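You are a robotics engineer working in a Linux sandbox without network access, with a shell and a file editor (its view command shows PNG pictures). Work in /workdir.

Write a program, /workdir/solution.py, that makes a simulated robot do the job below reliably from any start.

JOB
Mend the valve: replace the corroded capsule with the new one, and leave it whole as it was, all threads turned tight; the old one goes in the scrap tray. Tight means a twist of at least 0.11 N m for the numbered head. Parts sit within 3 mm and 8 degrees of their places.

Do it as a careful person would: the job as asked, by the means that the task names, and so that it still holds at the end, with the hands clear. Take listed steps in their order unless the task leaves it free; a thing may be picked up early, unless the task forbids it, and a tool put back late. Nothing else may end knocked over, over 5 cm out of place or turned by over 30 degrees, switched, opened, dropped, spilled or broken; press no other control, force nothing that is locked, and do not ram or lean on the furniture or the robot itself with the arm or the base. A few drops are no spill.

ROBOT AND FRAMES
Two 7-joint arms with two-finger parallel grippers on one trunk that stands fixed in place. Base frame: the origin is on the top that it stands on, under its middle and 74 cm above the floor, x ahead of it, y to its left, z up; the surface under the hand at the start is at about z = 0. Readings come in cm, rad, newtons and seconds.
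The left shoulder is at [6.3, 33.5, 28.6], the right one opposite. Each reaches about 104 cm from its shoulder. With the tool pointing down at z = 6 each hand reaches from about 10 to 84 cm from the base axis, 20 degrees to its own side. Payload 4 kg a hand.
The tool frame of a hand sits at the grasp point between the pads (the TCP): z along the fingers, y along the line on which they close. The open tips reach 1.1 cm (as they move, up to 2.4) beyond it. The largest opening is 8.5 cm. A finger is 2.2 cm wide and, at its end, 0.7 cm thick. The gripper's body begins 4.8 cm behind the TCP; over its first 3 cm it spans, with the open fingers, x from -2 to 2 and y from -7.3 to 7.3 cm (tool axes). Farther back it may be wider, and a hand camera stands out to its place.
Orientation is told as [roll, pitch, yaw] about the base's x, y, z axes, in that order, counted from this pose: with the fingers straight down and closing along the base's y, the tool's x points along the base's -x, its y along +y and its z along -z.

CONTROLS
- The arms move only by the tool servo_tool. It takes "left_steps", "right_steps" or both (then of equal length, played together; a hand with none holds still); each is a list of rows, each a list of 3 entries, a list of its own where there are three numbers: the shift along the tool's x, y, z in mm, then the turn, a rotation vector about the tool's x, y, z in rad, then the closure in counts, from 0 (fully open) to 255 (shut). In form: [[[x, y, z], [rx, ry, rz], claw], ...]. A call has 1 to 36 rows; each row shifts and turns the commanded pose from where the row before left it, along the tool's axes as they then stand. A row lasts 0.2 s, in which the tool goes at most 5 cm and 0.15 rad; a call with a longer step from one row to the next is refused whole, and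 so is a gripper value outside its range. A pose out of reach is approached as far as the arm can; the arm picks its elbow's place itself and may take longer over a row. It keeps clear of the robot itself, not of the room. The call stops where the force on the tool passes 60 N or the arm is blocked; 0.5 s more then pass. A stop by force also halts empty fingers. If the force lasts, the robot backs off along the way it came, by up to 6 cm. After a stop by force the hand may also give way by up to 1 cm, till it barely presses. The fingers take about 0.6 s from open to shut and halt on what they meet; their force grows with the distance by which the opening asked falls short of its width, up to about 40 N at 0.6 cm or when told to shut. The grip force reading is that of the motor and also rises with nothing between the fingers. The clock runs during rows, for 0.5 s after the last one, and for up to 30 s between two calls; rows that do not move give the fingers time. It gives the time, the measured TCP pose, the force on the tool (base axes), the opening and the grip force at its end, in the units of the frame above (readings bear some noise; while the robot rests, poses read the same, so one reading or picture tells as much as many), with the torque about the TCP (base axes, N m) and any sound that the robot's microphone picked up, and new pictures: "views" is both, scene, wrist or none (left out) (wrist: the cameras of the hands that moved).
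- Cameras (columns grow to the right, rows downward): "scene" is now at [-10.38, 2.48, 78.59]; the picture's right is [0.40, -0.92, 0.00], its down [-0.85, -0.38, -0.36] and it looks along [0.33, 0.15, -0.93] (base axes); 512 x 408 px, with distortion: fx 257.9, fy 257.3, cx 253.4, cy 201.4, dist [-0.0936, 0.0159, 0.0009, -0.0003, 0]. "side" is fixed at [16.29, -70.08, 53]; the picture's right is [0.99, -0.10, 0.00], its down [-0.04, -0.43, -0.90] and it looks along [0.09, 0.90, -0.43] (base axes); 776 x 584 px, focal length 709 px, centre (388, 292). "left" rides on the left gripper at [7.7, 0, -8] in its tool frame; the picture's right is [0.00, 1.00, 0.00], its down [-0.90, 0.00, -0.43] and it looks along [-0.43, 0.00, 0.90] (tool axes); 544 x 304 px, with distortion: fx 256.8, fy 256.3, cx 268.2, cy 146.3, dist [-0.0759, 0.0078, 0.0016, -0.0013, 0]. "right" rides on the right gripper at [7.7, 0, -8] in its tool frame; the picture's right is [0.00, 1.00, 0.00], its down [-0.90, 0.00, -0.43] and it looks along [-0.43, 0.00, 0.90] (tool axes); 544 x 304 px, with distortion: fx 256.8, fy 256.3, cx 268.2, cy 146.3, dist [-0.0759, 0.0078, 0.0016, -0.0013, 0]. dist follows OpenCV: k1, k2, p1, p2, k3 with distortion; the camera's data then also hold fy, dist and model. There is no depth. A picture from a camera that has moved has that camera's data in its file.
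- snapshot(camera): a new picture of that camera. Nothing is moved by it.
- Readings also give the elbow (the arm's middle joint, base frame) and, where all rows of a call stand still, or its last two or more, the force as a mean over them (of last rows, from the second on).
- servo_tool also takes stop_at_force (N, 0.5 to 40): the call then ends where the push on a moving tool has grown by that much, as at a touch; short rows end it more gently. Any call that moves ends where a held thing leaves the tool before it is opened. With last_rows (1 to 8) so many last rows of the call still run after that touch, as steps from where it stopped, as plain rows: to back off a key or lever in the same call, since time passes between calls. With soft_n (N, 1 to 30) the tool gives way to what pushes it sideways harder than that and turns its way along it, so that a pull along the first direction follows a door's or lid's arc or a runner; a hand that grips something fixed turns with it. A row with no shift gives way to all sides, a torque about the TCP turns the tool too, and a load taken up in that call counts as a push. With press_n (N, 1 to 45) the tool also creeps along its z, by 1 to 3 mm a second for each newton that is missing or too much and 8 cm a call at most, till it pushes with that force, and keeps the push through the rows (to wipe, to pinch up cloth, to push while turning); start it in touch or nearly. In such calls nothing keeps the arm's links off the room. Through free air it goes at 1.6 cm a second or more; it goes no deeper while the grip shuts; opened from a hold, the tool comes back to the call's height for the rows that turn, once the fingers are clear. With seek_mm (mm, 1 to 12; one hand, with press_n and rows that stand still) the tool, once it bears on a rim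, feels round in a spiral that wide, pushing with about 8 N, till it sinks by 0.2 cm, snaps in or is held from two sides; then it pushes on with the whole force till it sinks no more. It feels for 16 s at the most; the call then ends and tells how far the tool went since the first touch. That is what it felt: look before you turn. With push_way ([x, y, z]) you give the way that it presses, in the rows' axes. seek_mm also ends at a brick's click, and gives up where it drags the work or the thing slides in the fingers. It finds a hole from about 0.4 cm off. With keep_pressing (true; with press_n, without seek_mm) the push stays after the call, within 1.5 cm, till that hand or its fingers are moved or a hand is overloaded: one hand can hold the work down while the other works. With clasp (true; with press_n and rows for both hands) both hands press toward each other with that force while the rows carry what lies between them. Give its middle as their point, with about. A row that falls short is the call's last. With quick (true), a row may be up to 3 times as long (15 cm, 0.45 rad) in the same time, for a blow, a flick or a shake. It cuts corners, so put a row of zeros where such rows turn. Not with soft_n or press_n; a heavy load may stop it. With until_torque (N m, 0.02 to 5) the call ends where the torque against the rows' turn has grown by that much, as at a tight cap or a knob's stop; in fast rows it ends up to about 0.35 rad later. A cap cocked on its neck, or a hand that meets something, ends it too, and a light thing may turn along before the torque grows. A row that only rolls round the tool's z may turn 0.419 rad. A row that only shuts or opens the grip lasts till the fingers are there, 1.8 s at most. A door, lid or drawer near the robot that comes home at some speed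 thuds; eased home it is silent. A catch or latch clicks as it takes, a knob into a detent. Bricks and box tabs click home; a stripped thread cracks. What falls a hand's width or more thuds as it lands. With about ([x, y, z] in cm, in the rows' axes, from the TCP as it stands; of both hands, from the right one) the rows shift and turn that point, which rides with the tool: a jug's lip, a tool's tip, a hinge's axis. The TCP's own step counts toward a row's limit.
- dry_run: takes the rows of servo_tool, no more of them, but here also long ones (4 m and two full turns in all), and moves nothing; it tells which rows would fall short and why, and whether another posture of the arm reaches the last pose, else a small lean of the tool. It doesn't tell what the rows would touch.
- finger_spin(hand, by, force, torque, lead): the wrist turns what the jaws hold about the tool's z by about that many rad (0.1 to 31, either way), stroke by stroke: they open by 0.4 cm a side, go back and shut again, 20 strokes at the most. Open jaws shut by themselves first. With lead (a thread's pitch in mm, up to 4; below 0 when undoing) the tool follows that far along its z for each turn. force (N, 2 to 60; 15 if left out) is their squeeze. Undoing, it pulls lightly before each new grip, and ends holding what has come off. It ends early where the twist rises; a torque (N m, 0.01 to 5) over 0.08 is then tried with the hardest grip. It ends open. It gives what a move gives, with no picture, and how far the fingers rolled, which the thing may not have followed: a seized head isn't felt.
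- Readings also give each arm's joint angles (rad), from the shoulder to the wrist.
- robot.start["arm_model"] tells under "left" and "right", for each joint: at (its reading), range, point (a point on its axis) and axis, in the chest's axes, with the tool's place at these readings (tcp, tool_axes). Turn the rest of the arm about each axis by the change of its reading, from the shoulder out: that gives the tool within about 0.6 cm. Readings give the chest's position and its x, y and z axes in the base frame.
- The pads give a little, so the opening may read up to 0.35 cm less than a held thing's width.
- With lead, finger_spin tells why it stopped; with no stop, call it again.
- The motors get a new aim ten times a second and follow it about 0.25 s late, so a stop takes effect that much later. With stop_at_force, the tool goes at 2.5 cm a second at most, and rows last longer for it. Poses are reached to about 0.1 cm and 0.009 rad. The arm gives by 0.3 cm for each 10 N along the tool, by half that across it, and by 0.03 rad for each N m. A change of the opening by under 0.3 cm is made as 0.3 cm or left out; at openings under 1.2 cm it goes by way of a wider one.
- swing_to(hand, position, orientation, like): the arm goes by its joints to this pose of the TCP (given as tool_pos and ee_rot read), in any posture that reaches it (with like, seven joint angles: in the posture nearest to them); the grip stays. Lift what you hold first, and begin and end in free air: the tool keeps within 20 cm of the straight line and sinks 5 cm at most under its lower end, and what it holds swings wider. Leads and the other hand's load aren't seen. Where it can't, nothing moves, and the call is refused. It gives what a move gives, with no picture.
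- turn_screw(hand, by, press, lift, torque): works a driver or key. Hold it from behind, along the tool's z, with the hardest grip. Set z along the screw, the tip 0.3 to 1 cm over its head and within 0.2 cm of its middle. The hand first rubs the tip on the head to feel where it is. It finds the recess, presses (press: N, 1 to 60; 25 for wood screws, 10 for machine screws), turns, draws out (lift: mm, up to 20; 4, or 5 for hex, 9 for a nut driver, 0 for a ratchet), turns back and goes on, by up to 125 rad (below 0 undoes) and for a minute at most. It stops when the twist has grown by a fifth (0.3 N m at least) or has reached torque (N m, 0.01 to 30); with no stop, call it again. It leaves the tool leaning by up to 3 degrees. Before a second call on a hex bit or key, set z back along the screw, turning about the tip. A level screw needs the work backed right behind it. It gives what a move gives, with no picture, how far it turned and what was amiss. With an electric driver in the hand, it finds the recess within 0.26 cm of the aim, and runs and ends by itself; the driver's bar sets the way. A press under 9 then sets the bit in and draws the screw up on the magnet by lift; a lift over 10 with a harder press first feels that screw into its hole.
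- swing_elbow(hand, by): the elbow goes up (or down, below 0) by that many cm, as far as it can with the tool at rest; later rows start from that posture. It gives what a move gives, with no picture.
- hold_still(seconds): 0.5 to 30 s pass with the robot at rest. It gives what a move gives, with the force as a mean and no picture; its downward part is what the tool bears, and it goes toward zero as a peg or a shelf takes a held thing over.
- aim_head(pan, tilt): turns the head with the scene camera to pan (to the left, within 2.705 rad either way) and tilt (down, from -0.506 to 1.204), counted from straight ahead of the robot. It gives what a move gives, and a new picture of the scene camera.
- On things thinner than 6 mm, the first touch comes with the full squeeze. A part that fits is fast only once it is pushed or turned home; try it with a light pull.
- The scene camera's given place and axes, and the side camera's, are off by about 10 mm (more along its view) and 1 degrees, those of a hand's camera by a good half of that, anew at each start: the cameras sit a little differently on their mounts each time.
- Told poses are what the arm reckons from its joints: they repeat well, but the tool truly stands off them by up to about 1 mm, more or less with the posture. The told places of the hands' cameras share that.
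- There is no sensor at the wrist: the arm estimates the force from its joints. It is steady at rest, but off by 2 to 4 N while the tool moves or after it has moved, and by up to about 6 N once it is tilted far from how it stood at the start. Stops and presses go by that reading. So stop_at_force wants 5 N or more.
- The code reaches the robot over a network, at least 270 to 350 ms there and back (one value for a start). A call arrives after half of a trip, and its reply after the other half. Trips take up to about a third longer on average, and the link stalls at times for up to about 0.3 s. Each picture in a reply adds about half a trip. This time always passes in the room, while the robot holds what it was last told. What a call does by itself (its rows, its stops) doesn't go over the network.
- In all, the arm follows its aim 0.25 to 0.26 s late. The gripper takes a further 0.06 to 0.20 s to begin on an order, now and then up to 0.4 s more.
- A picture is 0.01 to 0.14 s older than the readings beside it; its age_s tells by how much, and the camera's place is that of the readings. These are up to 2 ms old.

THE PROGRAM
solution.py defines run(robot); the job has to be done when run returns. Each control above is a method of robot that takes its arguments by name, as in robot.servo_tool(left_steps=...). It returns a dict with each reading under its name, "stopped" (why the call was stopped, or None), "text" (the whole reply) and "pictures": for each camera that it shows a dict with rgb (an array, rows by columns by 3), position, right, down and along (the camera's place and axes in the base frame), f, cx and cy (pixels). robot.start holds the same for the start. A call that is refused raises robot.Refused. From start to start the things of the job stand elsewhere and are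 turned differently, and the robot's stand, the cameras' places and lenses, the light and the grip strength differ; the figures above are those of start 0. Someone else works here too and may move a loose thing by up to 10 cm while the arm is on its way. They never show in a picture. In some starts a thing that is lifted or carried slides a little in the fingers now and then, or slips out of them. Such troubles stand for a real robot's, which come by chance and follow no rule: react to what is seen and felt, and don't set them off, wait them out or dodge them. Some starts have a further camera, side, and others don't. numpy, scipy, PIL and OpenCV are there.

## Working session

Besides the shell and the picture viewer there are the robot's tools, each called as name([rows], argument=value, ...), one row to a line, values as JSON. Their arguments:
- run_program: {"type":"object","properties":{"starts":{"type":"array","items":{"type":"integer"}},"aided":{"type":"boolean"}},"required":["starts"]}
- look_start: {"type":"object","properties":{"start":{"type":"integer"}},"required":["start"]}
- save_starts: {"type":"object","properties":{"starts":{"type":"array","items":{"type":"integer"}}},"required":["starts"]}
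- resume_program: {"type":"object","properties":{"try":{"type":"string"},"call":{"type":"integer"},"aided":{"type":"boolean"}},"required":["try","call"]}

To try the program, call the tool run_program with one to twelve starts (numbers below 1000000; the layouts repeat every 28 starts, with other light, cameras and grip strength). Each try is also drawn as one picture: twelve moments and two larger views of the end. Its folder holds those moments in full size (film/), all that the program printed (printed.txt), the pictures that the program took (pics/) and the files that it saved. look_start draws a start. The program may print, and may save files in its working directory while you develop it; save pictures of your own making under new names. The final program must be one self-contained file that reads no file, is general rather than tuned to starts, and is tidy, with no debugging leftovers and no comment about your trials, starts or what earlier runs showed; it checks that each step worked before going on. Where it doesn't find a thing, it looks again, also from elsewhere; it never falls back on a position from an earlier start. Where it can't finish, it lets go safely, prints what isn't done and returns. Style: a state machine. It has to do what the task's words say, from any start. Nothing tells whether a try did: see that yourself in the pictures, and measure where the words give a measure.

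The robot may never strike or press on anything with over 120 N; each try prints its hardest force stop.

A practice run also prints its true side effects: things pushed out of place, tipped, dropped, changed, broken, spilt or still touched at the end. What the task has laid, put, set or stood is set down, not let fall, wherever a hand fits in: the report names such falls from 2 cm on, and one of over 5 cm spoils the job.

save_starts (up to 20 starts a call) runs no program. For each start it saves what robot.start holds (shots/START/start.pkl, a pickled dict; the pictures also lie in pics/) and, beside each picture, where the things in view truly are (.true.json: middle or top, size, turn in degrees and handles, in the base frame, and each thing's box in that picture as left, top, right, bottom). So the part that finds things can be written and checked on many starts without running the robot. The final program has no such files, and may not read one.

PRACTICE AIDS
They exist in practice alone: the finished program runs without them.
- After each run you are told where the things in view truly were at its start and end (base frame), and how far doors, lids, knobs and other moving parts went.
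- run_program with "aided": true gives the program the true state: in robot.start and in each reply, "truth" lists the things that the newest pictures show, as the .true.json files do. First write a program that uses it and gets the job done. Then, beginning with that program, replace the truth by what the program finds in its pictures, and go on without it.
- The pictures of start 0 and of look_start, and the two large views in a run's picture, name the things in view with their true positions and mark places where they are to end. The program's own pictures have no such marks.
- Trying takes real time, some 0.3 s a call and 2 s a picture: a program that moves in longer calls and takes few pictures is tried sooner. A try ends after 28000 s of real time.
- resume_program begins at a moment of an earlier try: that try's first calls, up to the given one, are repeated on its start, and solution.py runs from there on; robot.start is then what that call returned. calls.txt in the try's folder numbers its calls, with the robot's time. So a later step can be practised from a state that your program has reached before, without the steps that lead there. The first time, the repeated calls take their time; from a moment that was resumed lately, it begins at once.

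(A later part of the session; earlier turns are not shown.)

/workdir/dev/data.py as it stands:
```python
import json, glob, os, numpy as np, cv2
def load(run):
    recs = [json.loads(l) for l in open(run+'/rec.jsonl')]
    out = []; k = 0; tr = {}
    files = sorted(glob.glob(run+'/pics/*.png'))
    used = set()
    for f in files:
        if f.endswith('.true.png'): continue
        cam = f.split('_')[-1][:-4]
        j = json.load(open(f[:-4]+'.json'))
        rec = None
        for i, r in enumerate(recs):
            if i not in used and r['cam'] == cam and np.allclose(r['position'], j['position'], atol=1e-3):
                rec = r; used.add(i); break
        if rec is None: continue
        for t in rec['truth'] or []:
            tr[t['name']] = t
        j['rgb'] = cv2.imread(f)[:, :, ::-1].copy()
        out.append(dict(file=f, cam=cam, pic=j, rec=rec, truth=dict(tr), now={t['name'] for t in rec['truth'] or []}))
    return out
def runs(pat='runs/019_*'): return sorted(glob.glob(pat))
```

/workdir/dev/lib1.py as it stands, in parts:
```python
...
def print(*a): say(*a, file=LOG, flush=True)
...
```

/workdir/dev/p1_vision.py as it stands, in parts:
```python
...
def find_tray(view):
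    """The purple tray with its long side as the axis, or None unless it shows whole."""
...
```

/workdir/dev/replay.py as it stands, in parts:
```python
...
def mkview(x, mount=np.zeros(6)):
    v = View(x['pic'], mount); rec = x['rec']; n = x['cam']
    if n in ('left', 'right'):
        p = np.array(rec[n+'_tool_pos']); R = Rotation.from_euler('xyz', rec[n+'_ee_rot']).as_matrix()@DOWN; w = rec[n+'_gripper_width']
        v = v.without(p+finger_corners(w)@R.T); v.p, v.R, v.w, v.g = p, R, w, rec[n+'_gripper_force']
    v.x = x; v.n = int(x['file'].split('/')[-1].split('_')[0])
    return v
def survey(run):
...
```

```bash
cd /workdir && cat runs/025_start20/printed.txt | cut -c1-1500; grep -v "  T " runs/025_start20/log.txt | cut -c1-200 | tail -150
```

```text
The valve is mended, and the corroded capsule is in the scrap tray.
surv take park take unsc park take park take scra find:new pick fit find:pre pick fit find:num pick fit scre find:tam pick reco:tam find:tam find:tam pick park find:tam pick fit snap find:cor insp
   cal left [ 0.02 -0.35 -1.11  0.01 -0.01 -0.01] [23.05  4.01  0.  ] [0.05 0.01]
   cal right [-0.57  0.16 -0.67  0.    0.01  0.  ] [22.98  4.04  0.  ] [-0.02  0.04]
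   sight new capsule 30 [21.47 11.65  1.6   0.    0.    1.  ] err [-0.13  0.05  0.  ]
== 40 CHOOSE  right 118.2
== 40 TAKE tamper guard right 118.2
   # 45 r 136.7 [22.99, 4.04, 14.99] [-0.002, 0.002, -1.189] F [0.1, 0.2, 0.9] Mz -0.04 w 5.52  ['heard: pop']
   held [-0.05 -0.    1.61] [ 0. -0. -1.] err [ 0.06 -0.03 -0.07]
   on_valve tamper guard False
== 47 PARK tamper guard right 138.2
   plan -1.0 [11.96 14.02  4.61  1.2   0.    2.9 ] call 48
   held [-0.05 -0.    1.57] [ 0. -0. -1.] err [ 0.04  0.02 -0.07]
   # 52 r 152.3 [11.97, 14.03, 4.6] [-0.002, 0.002, -0.492] F [-0.7, 0.9, 1.9] Mz 0.15 w 5.52 stopped in row 6 (right hand): TOUCH 
   release [12.01 14.01  0.03] twist -0.01 wrist 1.2
   sight tamper guard 4 [11.98 14.07  3.    0.    0.    1.  ] err [-0.12  0.07  0.  ]
== 55 CHOOSE tamper guard right 155.8
== 55 TAKE numbered head right 155.8
== 59 UNSCREW numbered head right 170.8
   # 61 r 178.5 [22.88, 4.08, 12.4] [-0.003, 0.003, -0.588] F [-1.6, 1.0, 2.7] Mz 0.18 w 4.56 stopped in row 6 (right hand): TOUCH 
   release [22.91  4.06  8.94] twist 0.06 wrist 1.4
   # 66 r 195.6 [22.91, 4.08, 12.45] [0.0, 0.003, -0.586] F [-2.5, 1.6, 0.6] Mz 0.15 w 4.68 stopped in row 6 (right hand): TOUCH 
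   release [22.92  4.07  9.05] twist 0.08 wrist 1.4
   # 71 r 212.4 [22.94, 4.05, 12.62] [0.0, 0.002, -0.583] F [-1.6, -1.0, 0.8] Mz 0.03 w 4.68 stopped in row 6 (right hand): TOUCH 
   release [22.94  4.05  9.19] twist -0.08 wrist 1.4
   # 76 r 229.1 [22.93, 4.04, 12.7] [0.007, -0.002, -0.585] F [-2.3, 1.3, 0.9] Mz 0.07 w 4.51 stopped in row 5 (right hand): TOUCH 
   release [22.91  4.07  9.34] twist -0.02 wrist 1.4
   # 81 r 245.6 [22.91, 4.03, 12.84] [0.007, -0.002, -0.578] F [-2.1, -0.7, -0.4] Mz 0.14 w 4.68 stopped in row 5 (right hand): TOUCH 
   release [22.88  4.06  9.49] twist 0.12 wrist 1.4
   # 86 r 262.5 [22.89, 4.06, 13.02] [0.003, 0.0, -0.583] F [-1.6, -0.8, 0.8] Mz 0.05 w 4.68 stopped in row 6 (right hand): TOUCH 
   release [22.9   4.06  9.61] twist 0.05 wrist 1.4
   held [-0.  -0.   1.3] [-0.  0. -1.] err [ 0.11  0.01 -0.06]
   on_valve numbered head False
== 94 PARK numbered head right 284.1
   plan -1.0 [ 29.   -11.99   3.4    1.2   -0.     2.94] call 95
   held [-0.   -0.    1.26] [-0.  0. -1.] err [ 0.05  0.03 -0.05]
   # 99 r 298.3 [29.05, -12.03, 3.4] [-0.002, 0.0, -1.182] F [-0.7, 0.8, 3.0] Mz 0.09 w 4.56 stopped in row 4 (right hand): TOUCH 
   release [ 29.05 -12.03   0.04] twist 0.0 wrist 1.2
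   sight numbered head 4 [ 29.14 -12.08   2.1    0.     0.     1.  ] err [0.04 0.02 0.  ]
== 102 CHOOSE numbered head right 302.2
== 102 TAKE pressure cup right 302.2
   held [ 0.05 -0.    1.73] [-0. -0. -1.] err [ 0.04  0.   -0.1 ]
   on_valve pressure cup False
== 109 PARK pressure cup right 318.7
   plan -1.0 [30.98 -5.05  2.58  0.4  -0.    1.12] call 110
   held [ 0.05 -0.    1.73] [-0. -0. -1.] err [ 0.02  0.01 -0.1 ]
   # 115 r 334.4 [31.01, -5.02, 2.67] [0.0, 0.002, -1.881] F [-1.2, -0.3, 2.6] Mz 0.18 w 2.83 stopped in row 5 (right hand): TOUCH 
   release [31.03 -4.96  0.09] twist 0.0 wrist 0.4
   sight pressure cup 4 [31.13 -5.05  0.85  0.    0.    1.  ] err [ 0.03 -0.05 -0.05]
== 118 CHOOSE pressure cup right 338.4
== 118 TAKE corroded capsule right 338.4
   held [ 0.01 -0.    2.48] [-0. -0. -1.] err [ 0.03 -0.01 -0.03]
   on_valve corroded capsule False
== 125 SCRAP corroded capsule right 354.3
   plan -1.0 [18.18 -5.11  4.48 -0.8  -0.01  1.06] call 126
   held [0.01 0.   2.54] [-0. -0. -1.] err [-0.09 -0.04  0.07]
   # 130 r 369.9 [18.17, -5.1, 4.57] [-0.003, -0.003, -2.765] F [1.0, 0.7, 2.1] Mz 0.18 w 1.96 stopped in row 5 (right hand): TOUCH 
   release [18.17 -5.09  0.43] twist -0.01 wrist -0.8
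   sight corroded capsule 4 [18.12 -5.11  2.    0.    0.    1.  ] err [-0.18 -0.01  0.  ]
== 133 CHOOSE corroded capsule right 373.7
== 133 FIND new capsule right 373.7
   sight new capsule 13 [21.6  11.58  1.6   0.    0.    1.  ] err [ 0.   -0.02  0.  ]
== 135 PICK new capsule right 378.9
   plan 0.0 [21.6  11.58  4.16  0.6   0.    0.56] call 136
   sight new capsule 4 [21.55 11.58  1.6   0.    0.    1.  ] err [-0.05 -0.02  0.  ]
   held [-0.03 -0.    2.45] [-0. -0. -1.] err [-0.04 -0.06  0.  ]
== 146 FIT new capsule right 401.6
   held [-0.03  0.    2.54] [-0.  0. -1.] err [-0.09 -0.12  0.15]
   # 150 r 408.8 [23.0, 4.0, 12.83] [-0.002, 0.0, -1.192] F [-1.0, 0.1, 2.6] Mz 0.13 w 1.96 stopped in row 11 (right hand): TOUCH 
   release [23.01  3.97  8.69] twist -0.02 wrist 0.8
   on_valve new capsule True
== 154 CHOOSE new capsule right 413.3
== 154 FIND pressure cup right 413.3
   sight pressure cup 13 [31.12 -5.03  0.85  0.    0.    1.  ] err [ 0.02 -0.03 -0.05]
== 156 PICK pressure cup right 416.0
   plan 0.0 [31.12 -5.03  2.61  0.4   0.    0.99] call 157
   sight pressure cup 4 [31.09 -5.    0.85  0.    0.    1.  ] err [-0.01 -0.   -0.05]
   held [-0.08  0.    1.76] [ 0.  0. -1.] err [-0.08 -0.1   0.05]
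== 167 FIT pressure cup right 439.9
   held [-0.08  0.    1.71] [ 0.  0. -1.] err [-0.02 -0.03 -0.03]
   # 171 r 447.7 [22.94, 4.18, 13.31] [-0.002, -0.002, -1.19] F [-1.2, 1.3, 2.9] Mz 0.12 w 2.83 stopped in row 9 (right hand): TOUCH 
   release [22.97  4.1  10.75] twist 0.0 wrist 0.8
   on_valve pressure cup True
== 175 CHOOSE pressure cup right 452.3
== 175 FIND numbered head right 452.3
   sight numbered head 13 [ 29.09 -12.1    2.1    0.     0.     1.  ] err [-0.01 -0.    0.  ]
== 177 PICK numbered head right 455.5
   plan 0.0 [ 29.09 -12.1    3.38   1.2    0.     2.83] call 178
   sight numbered head 4 [ 29.08 -12.05   2.1    0.     0.     1.  ] err [-0.02  0.05  0.  ]
   held [-0.05  0.    1.17] [ 0.  0. -1.] err [ 0.03 -0.    0.  ]
== 188 FIT numbered head right 479.4
   held [-0.05 -0.    1.14] [ 0.  0. -1.] err [ 0.07 -0.01 -0.07]
   # 192 r 488.4 [22.93, 4.05, 13.0] [-0.004, 0.0, -1.358] F [-0.6, 0.8, 2.6] Mz 0.14 w 4.56 stopped in row 15 (right hand): TOUCH 
   # 194 r 492.7 [22.94, 4.06, 12.96] [0.004, -0.002, -2.358] F [-0.1, 0.2, -0.6] Mz 0.3 w 4.56 stopped in row 4 (right hand): TOUCH 
   release [22.91  4.02  9.72] twist 0.09 wrist -0.37
== 195 SCREW numbered head right 494.0
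   release [22.91  4.07  9.53] twist 0.01 wrist -1.4
   release [22.9   4.06  9.37] twist 0.06 wrist -1.4
   release [22.92  4.08  9.23] twist 0.05 wrist -1.4
   release [22.92  4.04  9.11] twist 0.06 wrist -1.4
   release [22.91  4.04  9.  ] twist -0.06 wrist -1.4
   release [22.91  4.07  8.84] twist 0.05 wrist -1.4
   # 228 r 598.9 [22.96, 4.07, 11.98] [-0.003, 0.0, -1.915] F [-2.1, 0.1, 1.7] Mz 0.03 w 4.65 stopped in row 13 (right hand): the torque grew by the amount asked 
   release [22.99  4.11  8.83] twist 0.37 wrist -0.13
   on_valve numbered head True
== 234 CHOOSE numbered head right 608.6
== 234 FIND tamper guard right 608.6
   sight tamper guard 13 [12.01 14.09  3.    0.    0.    1.  ] err [-0.09  0.09  0.  ]
== 236 PICK tamper guard right 611.5
   plan 0.0 [12.01 14.09  4.61  1.2   0.    2.84] call 237
   sight tamper guard 4 [11.99 14.07  3.    0.    0.    1.  ] err [-0.11  0.07  0.  ]
== 244 RECOVER tamper guard right 630.2
   on_valve tamper guard False
   on_valve tamper guard False
== 251 FIND tamper guard right 644.5
   sight tamper guard 13 [ 9.45 21.65  3.    0.    0.    1.  ] err [-0.15 -0.05  0.  ]
== 253 FIND tamper guard right 649.6
   # 254 r 651.7 [13.94, 19.58, 22.03] [0.0, -0.003, -0.915] F [0.9, 0.9, 1.4] Mz 0.26 w 7.11  ['right hand out of reach, approached as far as the arm can: row 3 (row 3: the arm would meet the other a
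   # 255 r 652.8 [13.94, 19.59, 22.04] [0.003, 0.0, -0.915] F [1.7, 1.2, 1.6] Mz 0.22 w 7.11  ['right hand out of reach, approached as far as the arm can: row 1 (row 1: the arm would meet the other ar
   sight tamper guard 13 [ 9.54 21.64  3.    0.    0.    1.  ] err [-0.06 -0.06  0.  ]
== 256 PICK tamper guard right 652.8
   plan 0.0 [10.24 20.87  3.81  0.81  0.55  3.35] call 260
   sight tamper guard 4 [ 9.5  21.67  3.    0.    0.    1.  ] err [-0.1  -0.03  0.  ]
   held [0.34 0.   1.06] [ 0.52 -0.   -0.85] err [-0.01  0.02 -0.01]
== 270 PARK tamper guard right 679.7
   plan -1.0 [12.23 14.64  3.72 -1.01  0.55  3.03] call 271
   held [ 0.26 -0.    1.19] [ 0.52 -0.   -0.85] err [-0.24 -0.06  0.1 ]
   # 275 r 696.5 [12.17, 14.73, 3.68] [0.004, 0.551, -2.702] F [-2.8, 1.9, 1.9] Mz 0.01 w 5.6 stopped in row 7 (right hand): TOUCH 
   release [12.94 15.09 -0.19] twist 0.09 wrist -1.01
   sight tamper guard 4 [12.98 15.04  3.    0.    0.    1.  ] err [-0.12 -0.06  0.  ]
== 278 CHOOSE tamper guard right 700.3
== 278 FIND tamper guard right 700.3
   sight tamper guard 13 [13.02 15.15  3.    0.    0.    1.  ] err [-0.08  0.05  0.  ]
== 280 PICK tamper guard right 705.9
   plan 0.0 [13.02 15.15  4.61  0.8   0.    3.08] call 281
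   sight tamper guard 4 [13.34 14.94  3.    0.    0.    1.  ] err [ 0.24 -0.16  0.  ]
   held [ 0.18 -0.    1.75] [ 0.  0. -1.] err [-0.05 -0.04 -0.  ]
== 291 FIT tamper guard right 729.2
   held [ 0.18 -0.    1.69] [ 0.  0. -1.] err [-0.1  -0.    0.05]
   # 295 r 739.5 [23.08, 3.81, 12.68] [0.0, 0.0, -1.189] F [-0.9, 0.6, 2.5] Mz 0.08 w 5.49 stopped in row 25 (right hand): TOUCH 
   release [23.01  3.97  7.99] twist -0.05 wrist 0.8
== 296 SNAP tamper guard right 741.2
   # 299 r 746.8 [22.99, 4.1, 16.24] [-0.001, 0.0, -1.189] F [-1.1, 0.7, 2.6] Mz 0.14 w 0.0 stopped in row 9 (right hand): TOUCH 
   # 307 r 757.3 [23.02, 4.12, 16.08] [0.007, 0.0, -1.187] F [-1.8, -5.9, 33.1] Mz 0.18 w 0.0  ['heard: snap']
   on_valve tamper guard True
== 312 CHOOSE tamper guard right 764.2
== 312 FIND corroded capsule right 764.2
   sight corroded capsule 13 [18.27 -5.18  2.    0.    0.    1.  ] err [-0.03 -0.08  0.  ]
== 314 CHOOSE corroded capsule right 766.7
== 314 INSPECT corroded capsule right 766.7
   sight corroded capsule 4 [18.27 -5.19  2.    0.    0.    1.  ] err [-0.03 -0.09  0.  ]
END None 8.98
```

```bash
cd /workdir && cat dev/replay.py dev/t_map2.py; grep -v "  T " runs/025_start21/log.txt | cut -c1-200 | head -70
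```

```text
import sys, time; sys.path.insert(0, '/workdir/dev')
from data import *
exec(open('/workdir/final.py').read())
np.set_printoptions(precision=2, suppress=True, linewidth=200)
TN = {GUARD: 'tamper guard', HEAD: 'numbered head', CUP: 'pressure cup', OLD: 'corroded capsule', NEW: 'capsule'}
def mkview(x, mount=np.zeros(6)):
    v = View(x['pic'], mount); rec = x['rec']; n = x['cam']
    if n in ('left', 'right'):
        p = np.array(rec[n+'_tool_pos']); R = Rotation.from_euler('xyz', rec[n+'_ee_rot']).as_matrix()@DOWN; w = rec[n+'_gripper_width']
        v = v.without(p+finger_corners(w)@R.T); v.p, v.R, v.w, v.g = p, R, w, rec[n+'_gripper_force']
    v.x = x; v.n = int(x['file'].split('/')[-1].split('_')[0])
    return v
def survey(run):
    d = [x for x in load(run) if not x['file'].split('/')[-1].startswith('000')]
    scene = mkview([x for x in d if x['cam'] == 'scene'][0])
    around = find_guard(scene, [25, 0], 30, .6)[1].centre
    mounts, views = {}, []
    for side in ('left', 'right'):
        vs = [mkview(x) for x in d if x['cam'] == side][:8]
        g = find_guard(vs[0], around, 6, .3)[1].centre
        mounts[side], valve, mis = calibrate(vs[1:], g); vs[0].remount(mounts[side]); views += vs
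    return d, scene, views, mounts, valve
from replay import *
d, scene, views, mounts, valve = survey('/workdir/runs/023_start0')
sp = Space(); sp.carve(scene, 17)
for v in views: sp.carve(v)
def bare(view, margin):
    loose = cv2.dilate(np.maximum(view.tints["purple"], view.tints["copper"]), np.ones((7, 7)))
    bare = (np.maximum(view.tints["wood"], loose) * view.clear > 0.4).astype(np.uint8)
    bare = cv2.erode(cv2.medianBlur(bare, 5), np.ones((margin, margin)))
    _, labels, stats, _ = cv2.connectedComponentsWithStats(bare)
    return (bare * (stats[labels, cv2.CC_STAT_AREA] > 6000)).astype(np.float32)
out = [sp.height]
for steep in (0, .4, .6):
    solid = np.ones((90, 111, 29), bool)
    for v, m in [(scene, 17)]+[(v, 5) for v in views]:
        vox = np.argwhere(solid); P = vox+Space.CORNER
        ok = (v.sample(bare(v, m), v.project(P)) > .5) & ((P-v.origin)@v.axes[2] > 1)
        solid[tuple(vox[ok].T)] = False
        ray = v.origin-P; st = ok & (np.hypot(ray[:, 0], ray[:, 1]) < steep*ray[:, 2])
        col = np.zeros_like(solid); col[tuple(vox[st].T)] = True
        solid &= ~np.logical_or.accumulate(col, 2)
    solid[..., 13:] &= np.logical_and.accumulate(solid[..., 12:], 2)[..., 1:]
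    out.append((solid*np.arange(1, 30)).max(2).clip(0, 28))
ims = []
for h in out:
    m = cv2.applyColorMap((h*9).astype(np.uint8), cv2.COLORMAP_JET); m[h == 0] = 255
    m = cv2.resize(m[::-1, ::-1], None, fx=6, fy=6, interpolation=cv2.INTER_NEAREST)
    for x in range(0, 61, 10):
        for y in range(-40, 41, 10): cv2.circle(m, (int((55-y)*6+3), int((64-x)*6+3)), 2, (255, 0, 255) if (x, y) != (0, 0) else (0, 0, 0), -1)
    ims.append(m[:430])
cv2.imwrite('/workdir/v/a.png', np.vstack([np.hstack(ims[:2]), np.hstack(ims[2:])]))
== 0 SURVEY  left 0.0
   cal right [-0.46 -0.1  -0.05  0.   -0.01 -0.  ] [ 22.91 -10.94   0.  ] [-0.09  0.06]
   cal left [-0.39 -0.29 -1.02  0.01  0.01  0.  ] [ 23.06 -10.97   0.  ] [0.06 0.03]
   sight new capsule 30 None err None
   sight new capsule 30 [32.06  5.65  1.6   0.    0.    1.  ] err [0.16 0.25 0.  ]
== 41 CHOOSE  left 115.0
== 41 TAKE tamper guard left 115.0
   # 46 l 129.6 [23.09, -11.0, 15.0] [0.0, 0.0, 1.133] F [0.7, 1.3, -1.0] Mz -0.05 w 5.57  ['heard: pop']
   held [0.04 0.   1.51] [ 0.  0. -1.] err [-0.06 -0.06  0.01]
   on_valve tamper guard False
== 48 PARK tamper guard left 131.0
   plan -1.0 [ 23.02 -25.96   4.51  -0.8    0.     4.47] call 49
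   held [0.04 0.   1.47] [-0. -0. -1.] err [-0.03 -0.06 -0.12]
   # 53 l 144.2 [23.04, -25.95, 4.55] [0.002, 0.003, 1.047] F [0.1, 0.2, 1.5] Mz 0.2 w 5.57 stopped in row 6 (left hand): TOUCH 
   release [ 23.01 -25.99   0.08] twist 0.01 wrist -0.8
   sight tamper guard 4 [ 22.91 -26.03   3.     0.     0.     1.  ] err [ 0.01 -0.03  0.  ]
== 56 CHOOSE tamper guard left 147.7
== 56 TAKE numbered head left 147.7
== 60 UNSCREW numbered head left 158.8
   # 62 l 167.0 [23.05, -10.98, 12.32] [0.0, 0.0, -2.955] F [-0.4, -0.2, 1.1] Mz 0.05 w 4.67 stopped in row 5 (left hand): TOUCH 
   release [ 23.05 -10.98   8.94] twist 0.01 wrist 1.4
   # 67 l 183.9 [23.06, -10.96, 12.4] [0.002, -0.003, -2.958] F [1.1, -0.2, -1.1] Mz 0.01 w 4.64 stopped in row 5 (left hand): TOUCH 
   release [ 23.04 -10.97   9.1 ] twist 0.03 wrist 1.4
   # 72 l 199.6 [23.07, -10.97, 12.61] [-0.004, 0.002, -2.955] F [-1.1, 0.0, -0.9] Mz -0.02 w 4.61 stopped in row 5 (left hand): TOUCH 
   release [ 23.03 -10.97   9.19] twist 0.01 wrist 1.4
   # 77 l 215.7 [23.05, -10.97, 12.86] [-0.002, 0.0, -2.948] F [-0.2, 0.2, -2.9] Mz -0.07 w 4.67 stopped in row 5 (left hand): TOUCH 
   release [ 23.06 -10.97   9.36] twist 0.0 wrist 1.4
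   # 82 l 231.3 [23.03, -10.98, 12.91] [0.0, -0.001, -2.953] F [1.4, -0.7, -1.1] Mz -0.06 w 4.61 stopped in row 5 (left hand): TOUCH 
   release [ 23.07 -10.97   9.48] twist -0.01 wrist 1.4
   # 87 l 247.0 [23.03, -10.96, 13.04] [0.0, -0.005, -2.951] F [-1.1, 1.3, -1.7] Mz 0.03 w 4.64 stopped in row 5 (left hand): TOUCH 
   release [ 23.03 -10.96   9.6 ] twist 0.01 wrist 1.4
   held [-0.03 -0.    1.25] [-0.  0. -1.] err [ 0.05  0.01 -0.02]
   on_valve numbered head False
== 95 PARK numbered head left 267.5
   plan -1.0 [  7.97 -12.99   3.35  -1.8   -0.     3.24] call 96
   held [-0.03 -0.    1.26] [-0.  0. -1.] err [-0.15 -0.04  0.01]
   # 100 l 286.0 [8.08, -13.1, 3.35] [0.0, -0.003, -0.189] F [0.8, -0.8, 1.2] Mz 0.21 w 4.67 stopped in row 5 (left hand): TOUCH 
   release [  8.11 -13.11  -0.01] twist 0.02 wrist -1.8
   sight numbered head 4 [  8.07 -13.11   2.1    0.     0.     1.  ] err [ 0.07 -0.01  0.  ]
== 103 CHOOSE numbered head left 289.6
== 103 TAKE pressure cup left 289.6
   held [-0.01 -0.    1.76] [ 0. -0. -1.] err [-0.1  -0.07 -0.1 ]
   on_valve pressure cup False
== 110 PARK pressure cup left 305.1
   plan -1.0 [ 14.01 -21.     2.61   1.4    0.     3.17] call 111
   held [-0.01 -0.    1.79] [ 0.  0. -1.] err [0.01 0.02 0.04]
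   # 116 l 323.2 [14.07, -21.03, 2.67] [0.002, 0.0, 3.105] F [-0.1, 0.0, 0.5] Mz 0.17 w 2.85 stopped in row 6 (left hand): TOUCH 
   release [ 14.06 -21.03   0.03] twist 0.0 wrist 1.4
   sight pressure cup 4 [ 14.02 -20.99   0.85   0.     0.     1.  ] err [ 0.02  0.01 -0.05]
== 119 CHOOSE pressure cup left 326.8
== 119 TAKE corroded capsule left 326.8
   held [0.05 0.   2.55] [-0.  0. -1.] err [-0.04 -0.06 -0.03]
   on_valve corroded capsule False
== 126 SCRAP corroded capsule left 345.0
   plan -1.0 None call 126
== 127 SCRAP corroded capsule left 346.5
   plan -1.0 None call 127
== 128 PARK corroded capsule left 347.6
   plan -1.0 [18.02  1.04  4.15 -0.8  -0.    3.2 ] call 129
   held [ 0.05 -0.    2.62] [-0.  0. -1.] err [-0.14 -0.01  0.09]
   # 133 l 359.9 [18.1, 1.11, 4.17] [0.0, -0.004, 1.117] F [2.4, 0.3, 1.2] Mz 0.35 w 2.0 stopped in row 5 (left hand): TOUCH 
   release [18.08  1.07 -0.05] twist 0.0 wrist -0.8
   sight corroded capsule 4 [18.11  1.12  1.6   0.    0.    1.  ] err [0.11 0.12 0.  ]
== 136 CHOOSE corroded capsule left 363.5
== 136 FIND corroded capsule left 363.5
   sight corroded capsule 13 [18.11  1.11  1.6   0.    0.    1.  ] err [0.11 0.11 0.  ]
== 138 PICK corroded capsule left 365.4
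   plan 0.0 [18.11  1.11  4.16 -0.8   0.    3.27] call 139
   sight corroded capsule 4 [18.11  1.11  1.6   0.    0.    1.  ] err [0.11 0.11 0.  ]
   held [0.06 0.   2.48] [-0.  0. -1.] err [-0.17 -0.01  0.  ]
```

```bash
cd /workdir/dev && cat data.py && cat > t_tray.py <<'E'
from replay import *
import sys
run = sys.argv[1]
d, scene, views, mounts, valve = survey(run)
for x in d:
    v = mkview(x, mounts.get(x['cam'], np.zeros(6)))
    t = find_tray(v)
    print(v.n, x['cam'], v.origin, None if t is None else np.r_[t.centre, t.axis])
E
python t_tray.py /workdir/runs/025_start20 | grep -v None
```

```text
import json, glob, os, numpy as np, cv2
def load(run):
    recs = [json.loads(l) for l in open(run+'/rec.jsonl')]
    out = []; k = 0; tr = {}
    files = sorted(glob.glob(run+'/pics/*.png'))
    used = set()
    for f in files:
        if f.endswith('.true.png'): continue
        cam = f.split('_')[-1][:-4]
        j = json.load(open(f[:-4]+'.json'))
        rec = None
        for i, r in enumerate(recs):
            if i not in used and r['cam'] == cam and np.allclose(r['position'], j['position'], atol=1e-3):
                rec = r; used.add(i); break
        if rec is None: continue
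        for t in rec['truth'] or []:
            tr[t['name']] = t
        j['rgb'] = cv2.imread(f)[:, :, ::-1].copy()
        out.append(dict(file=f, cam=cam, pic=j, rec=rec, truth=dict(tr), now={t['name'] for t in rec['truth'] or []}))
    return out
def runs(pat='runs/019_*'): return sorted(glob.glob(pat))
5 scene [-9.86 -0.01 78.59] [19.55 -5.07  0.   -0.88  0.47  0.  ]
8 left [27.32 -3.72 41.76] [18.32 -4.95  0.   -0.87  0.49  0.  ]
11 left [27.86 11.59 41.73] [18.35 -5.08  0.   -0.89  0.46  0.  ]
15 left [14.51  3.99 41.77] [18.47 -5.05  0.   -0.88  0.48  0.  ]
17 left [17.48 -1.16 30.81] [18.48 -5.05  0.   -0.88  0.47  0.  ]
21 left [30.94  6.48 30.77] [18.33 -4.96  0.   -0.88  0.48  0.  ]
23 left [30.29  8.4  25.35] [18.32 -5.    0.   -0.87  0.49  0.  ]
29 left [15.52  0.08 25.3 ] [18.44 -5.06  0.   -0.87  0.49  0.  ]
34 right [25.56 11.32 41.85] [18.39 -5.16  0.   -0.89  0.46  0.  ]
37 right [17.03  3.61 41.83] [18.58 -5.1   0.   -0.89  0.45  0.  ]
41 right [30.23 -1.72 41.73] [18.3  -4.87  0.   -0.88  0.48  0.  ]
49 right [15.49  6.42 25.23] [18.49 -5.17  0.   -0.88  0.47  0.  ]
55 right [30.2   1.17 25.23] [18.19 -5.    0.   -0.89  0.46  0.  ]
64 right [19.5 11.  30.8] [18.27 -5.05  0.   -0.88  0.47  0.  ]
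122 right [16.16  7.93 30.72] [18.44 -5.15  0.   -0.88  0.47  0.  ]
140 right [19.6  11.08 30.8 ] [18.51 -5.16  0.   -0.88  0.47  0.  ]
143 right [32.78  2.52 30.76] [18.17 -5.11  0.   -0.88  0.47  0.  ]
150 right [32.75  2.49 30.76] [18.18 -5.08  0.   -0.88  0.47  0.  ]
158 right [19.55 11.07 30.65] [18.5  -5.14  0.   -0.88  0.48  0.  ]
161 right [25.26 -1.74 30.65] [18.18 -5.01  0.   -0.88  0.47  0.  ]
167 right [25.18 -1.82 30.72] [18.18 -5.01  0.   -0.88  0.47  0.  ]
189 right [19.54 11.04 30.75] [18.47 -5.13  0.   -0.88  0.47  0.  ]
192 right [29.92  2.61 30.68] [18.26 -5.05  0.   -0.88  0.48  0.  ]
206 right [19.53 11.15 25.44] [17.84 -4.76  0.   -0.87  0.49  0.  ]
212 right [19.6  11.08 30.69] [18.51 -5.17  0.   -0.88  0.47  0.  ]
214 right [28.72 -4.29 30.71] [18.22 -5.08  0.   -0.88  0.48  0.  ]
276 right [19.53 10.98 30.71] [18.43 -5.16  0.   -0.87  0.5   0.  ]
278 right [ 8.88 19.97 30.72] [-8.99 -8.5   0.   -1.    0.06  0.  ]
292 right [19.5  10.99 30.81] [18.45 -5.15  0.   -0.87  0.49  0.  ]
294 right [30.09  7.26 30.83] [18.25 -5.13  0.   -0.89  0.45  0.  ]
297 right [ 8.79 19.94 30.68] [18.47 -4.98  0.   -0.87  0.5   0.  ]
359 right [19.55 11.01 30.73] [18.44 -5.19  0.   -0.87  0.49  0.  ]
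361 right [14.54  1.82 30.66] [18.47 -5.09  0.   -0.88  0.47  0.  ]
363 right [14.95  1.85 30.7 ] [18.46 -5.09  0.   -0.88  0.48  0.  ]
```

```bash
cd /workdir && ls runs/025_start21 runs/025_start21/film runs/025_start20/pics | head -60
```

```text
runs/025_start20/pics:
000_left.json
000_left.png
000_right.json
000_right.png
000_scene.json
000_scene.png
000_side.json
000_side.png
005_scene.json
005_scene.png
008_left.json
008_left.png
011_left.json
011_left.png
015_left.json
015_left.png
017_left.json
017_left.png
021_left.json
021_left.png
023_left.json
023_left.png
027_left.json
027_left.png
029_left.json
029_left.png
034_right.json
034_right.png
037_right.json
037_right.png
041_right.json
041_right.png
043_right.json
043_right.png
047_right.json
047_right.png
049_right.json
049_right.png
052_right.json
052_right.png
055_right.json
055_right.png
064_right.json
064_right.png
068_right.json
068_right.png
074_right.json
074_right.png
122_right.json
122_right.png
126_right.json
126_right.png
132_right.json
132_right.png
140_right.json
140_right.png
143_right.json
143_right.png
150_right.json
```

View /workdir/runs/025_start20/pics/278_right.png

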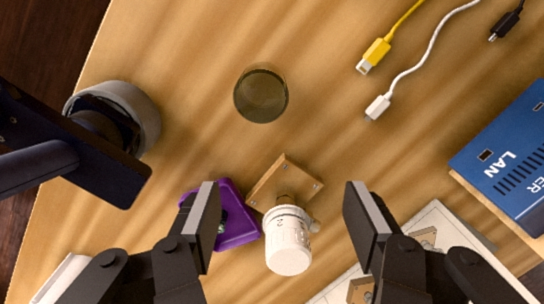

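```bash
cd /workdir && ls runs/025_start21 | head; ls runs/025_start21/film | head -3; cat dev/mont.py
```

```text
calls.txt
film
film.png
log.txt
pics
printed.txt
rec.jsonl
solution.py
00_0s.png
01_20s.png
02_54s.png
import sys
from PIL import Image
# mont.py out cols scale files...
out, cols, sc = sys.argv[1], int(sys.argv[2]), float(sys.argv[3])
ims = [Image.open(f).convert('RGB') for f in sys.argv[4:]]
ims = [i.resize((int(i.width*sc), int(i.height*sc)), Image.LANCZOS) for i in ims]
w = max(i.width for i in ims); h = max(i.height for i in ims)
W = Image.new('RGB', (w*cols, h*((len(ims)+cols-1)//cols)))
for k, i in enumerate(ims): W.paste(i, (w*(k % cols), h*(k//cols)))
W.save(out)
```

```bash
cd /workdir && f=$(ls runs/025_start21/pics/*.png | grep -v 000_ | head -17) && python dev/mont.py v/a.png 4 0.75 $f
```

```text
(no output)
```

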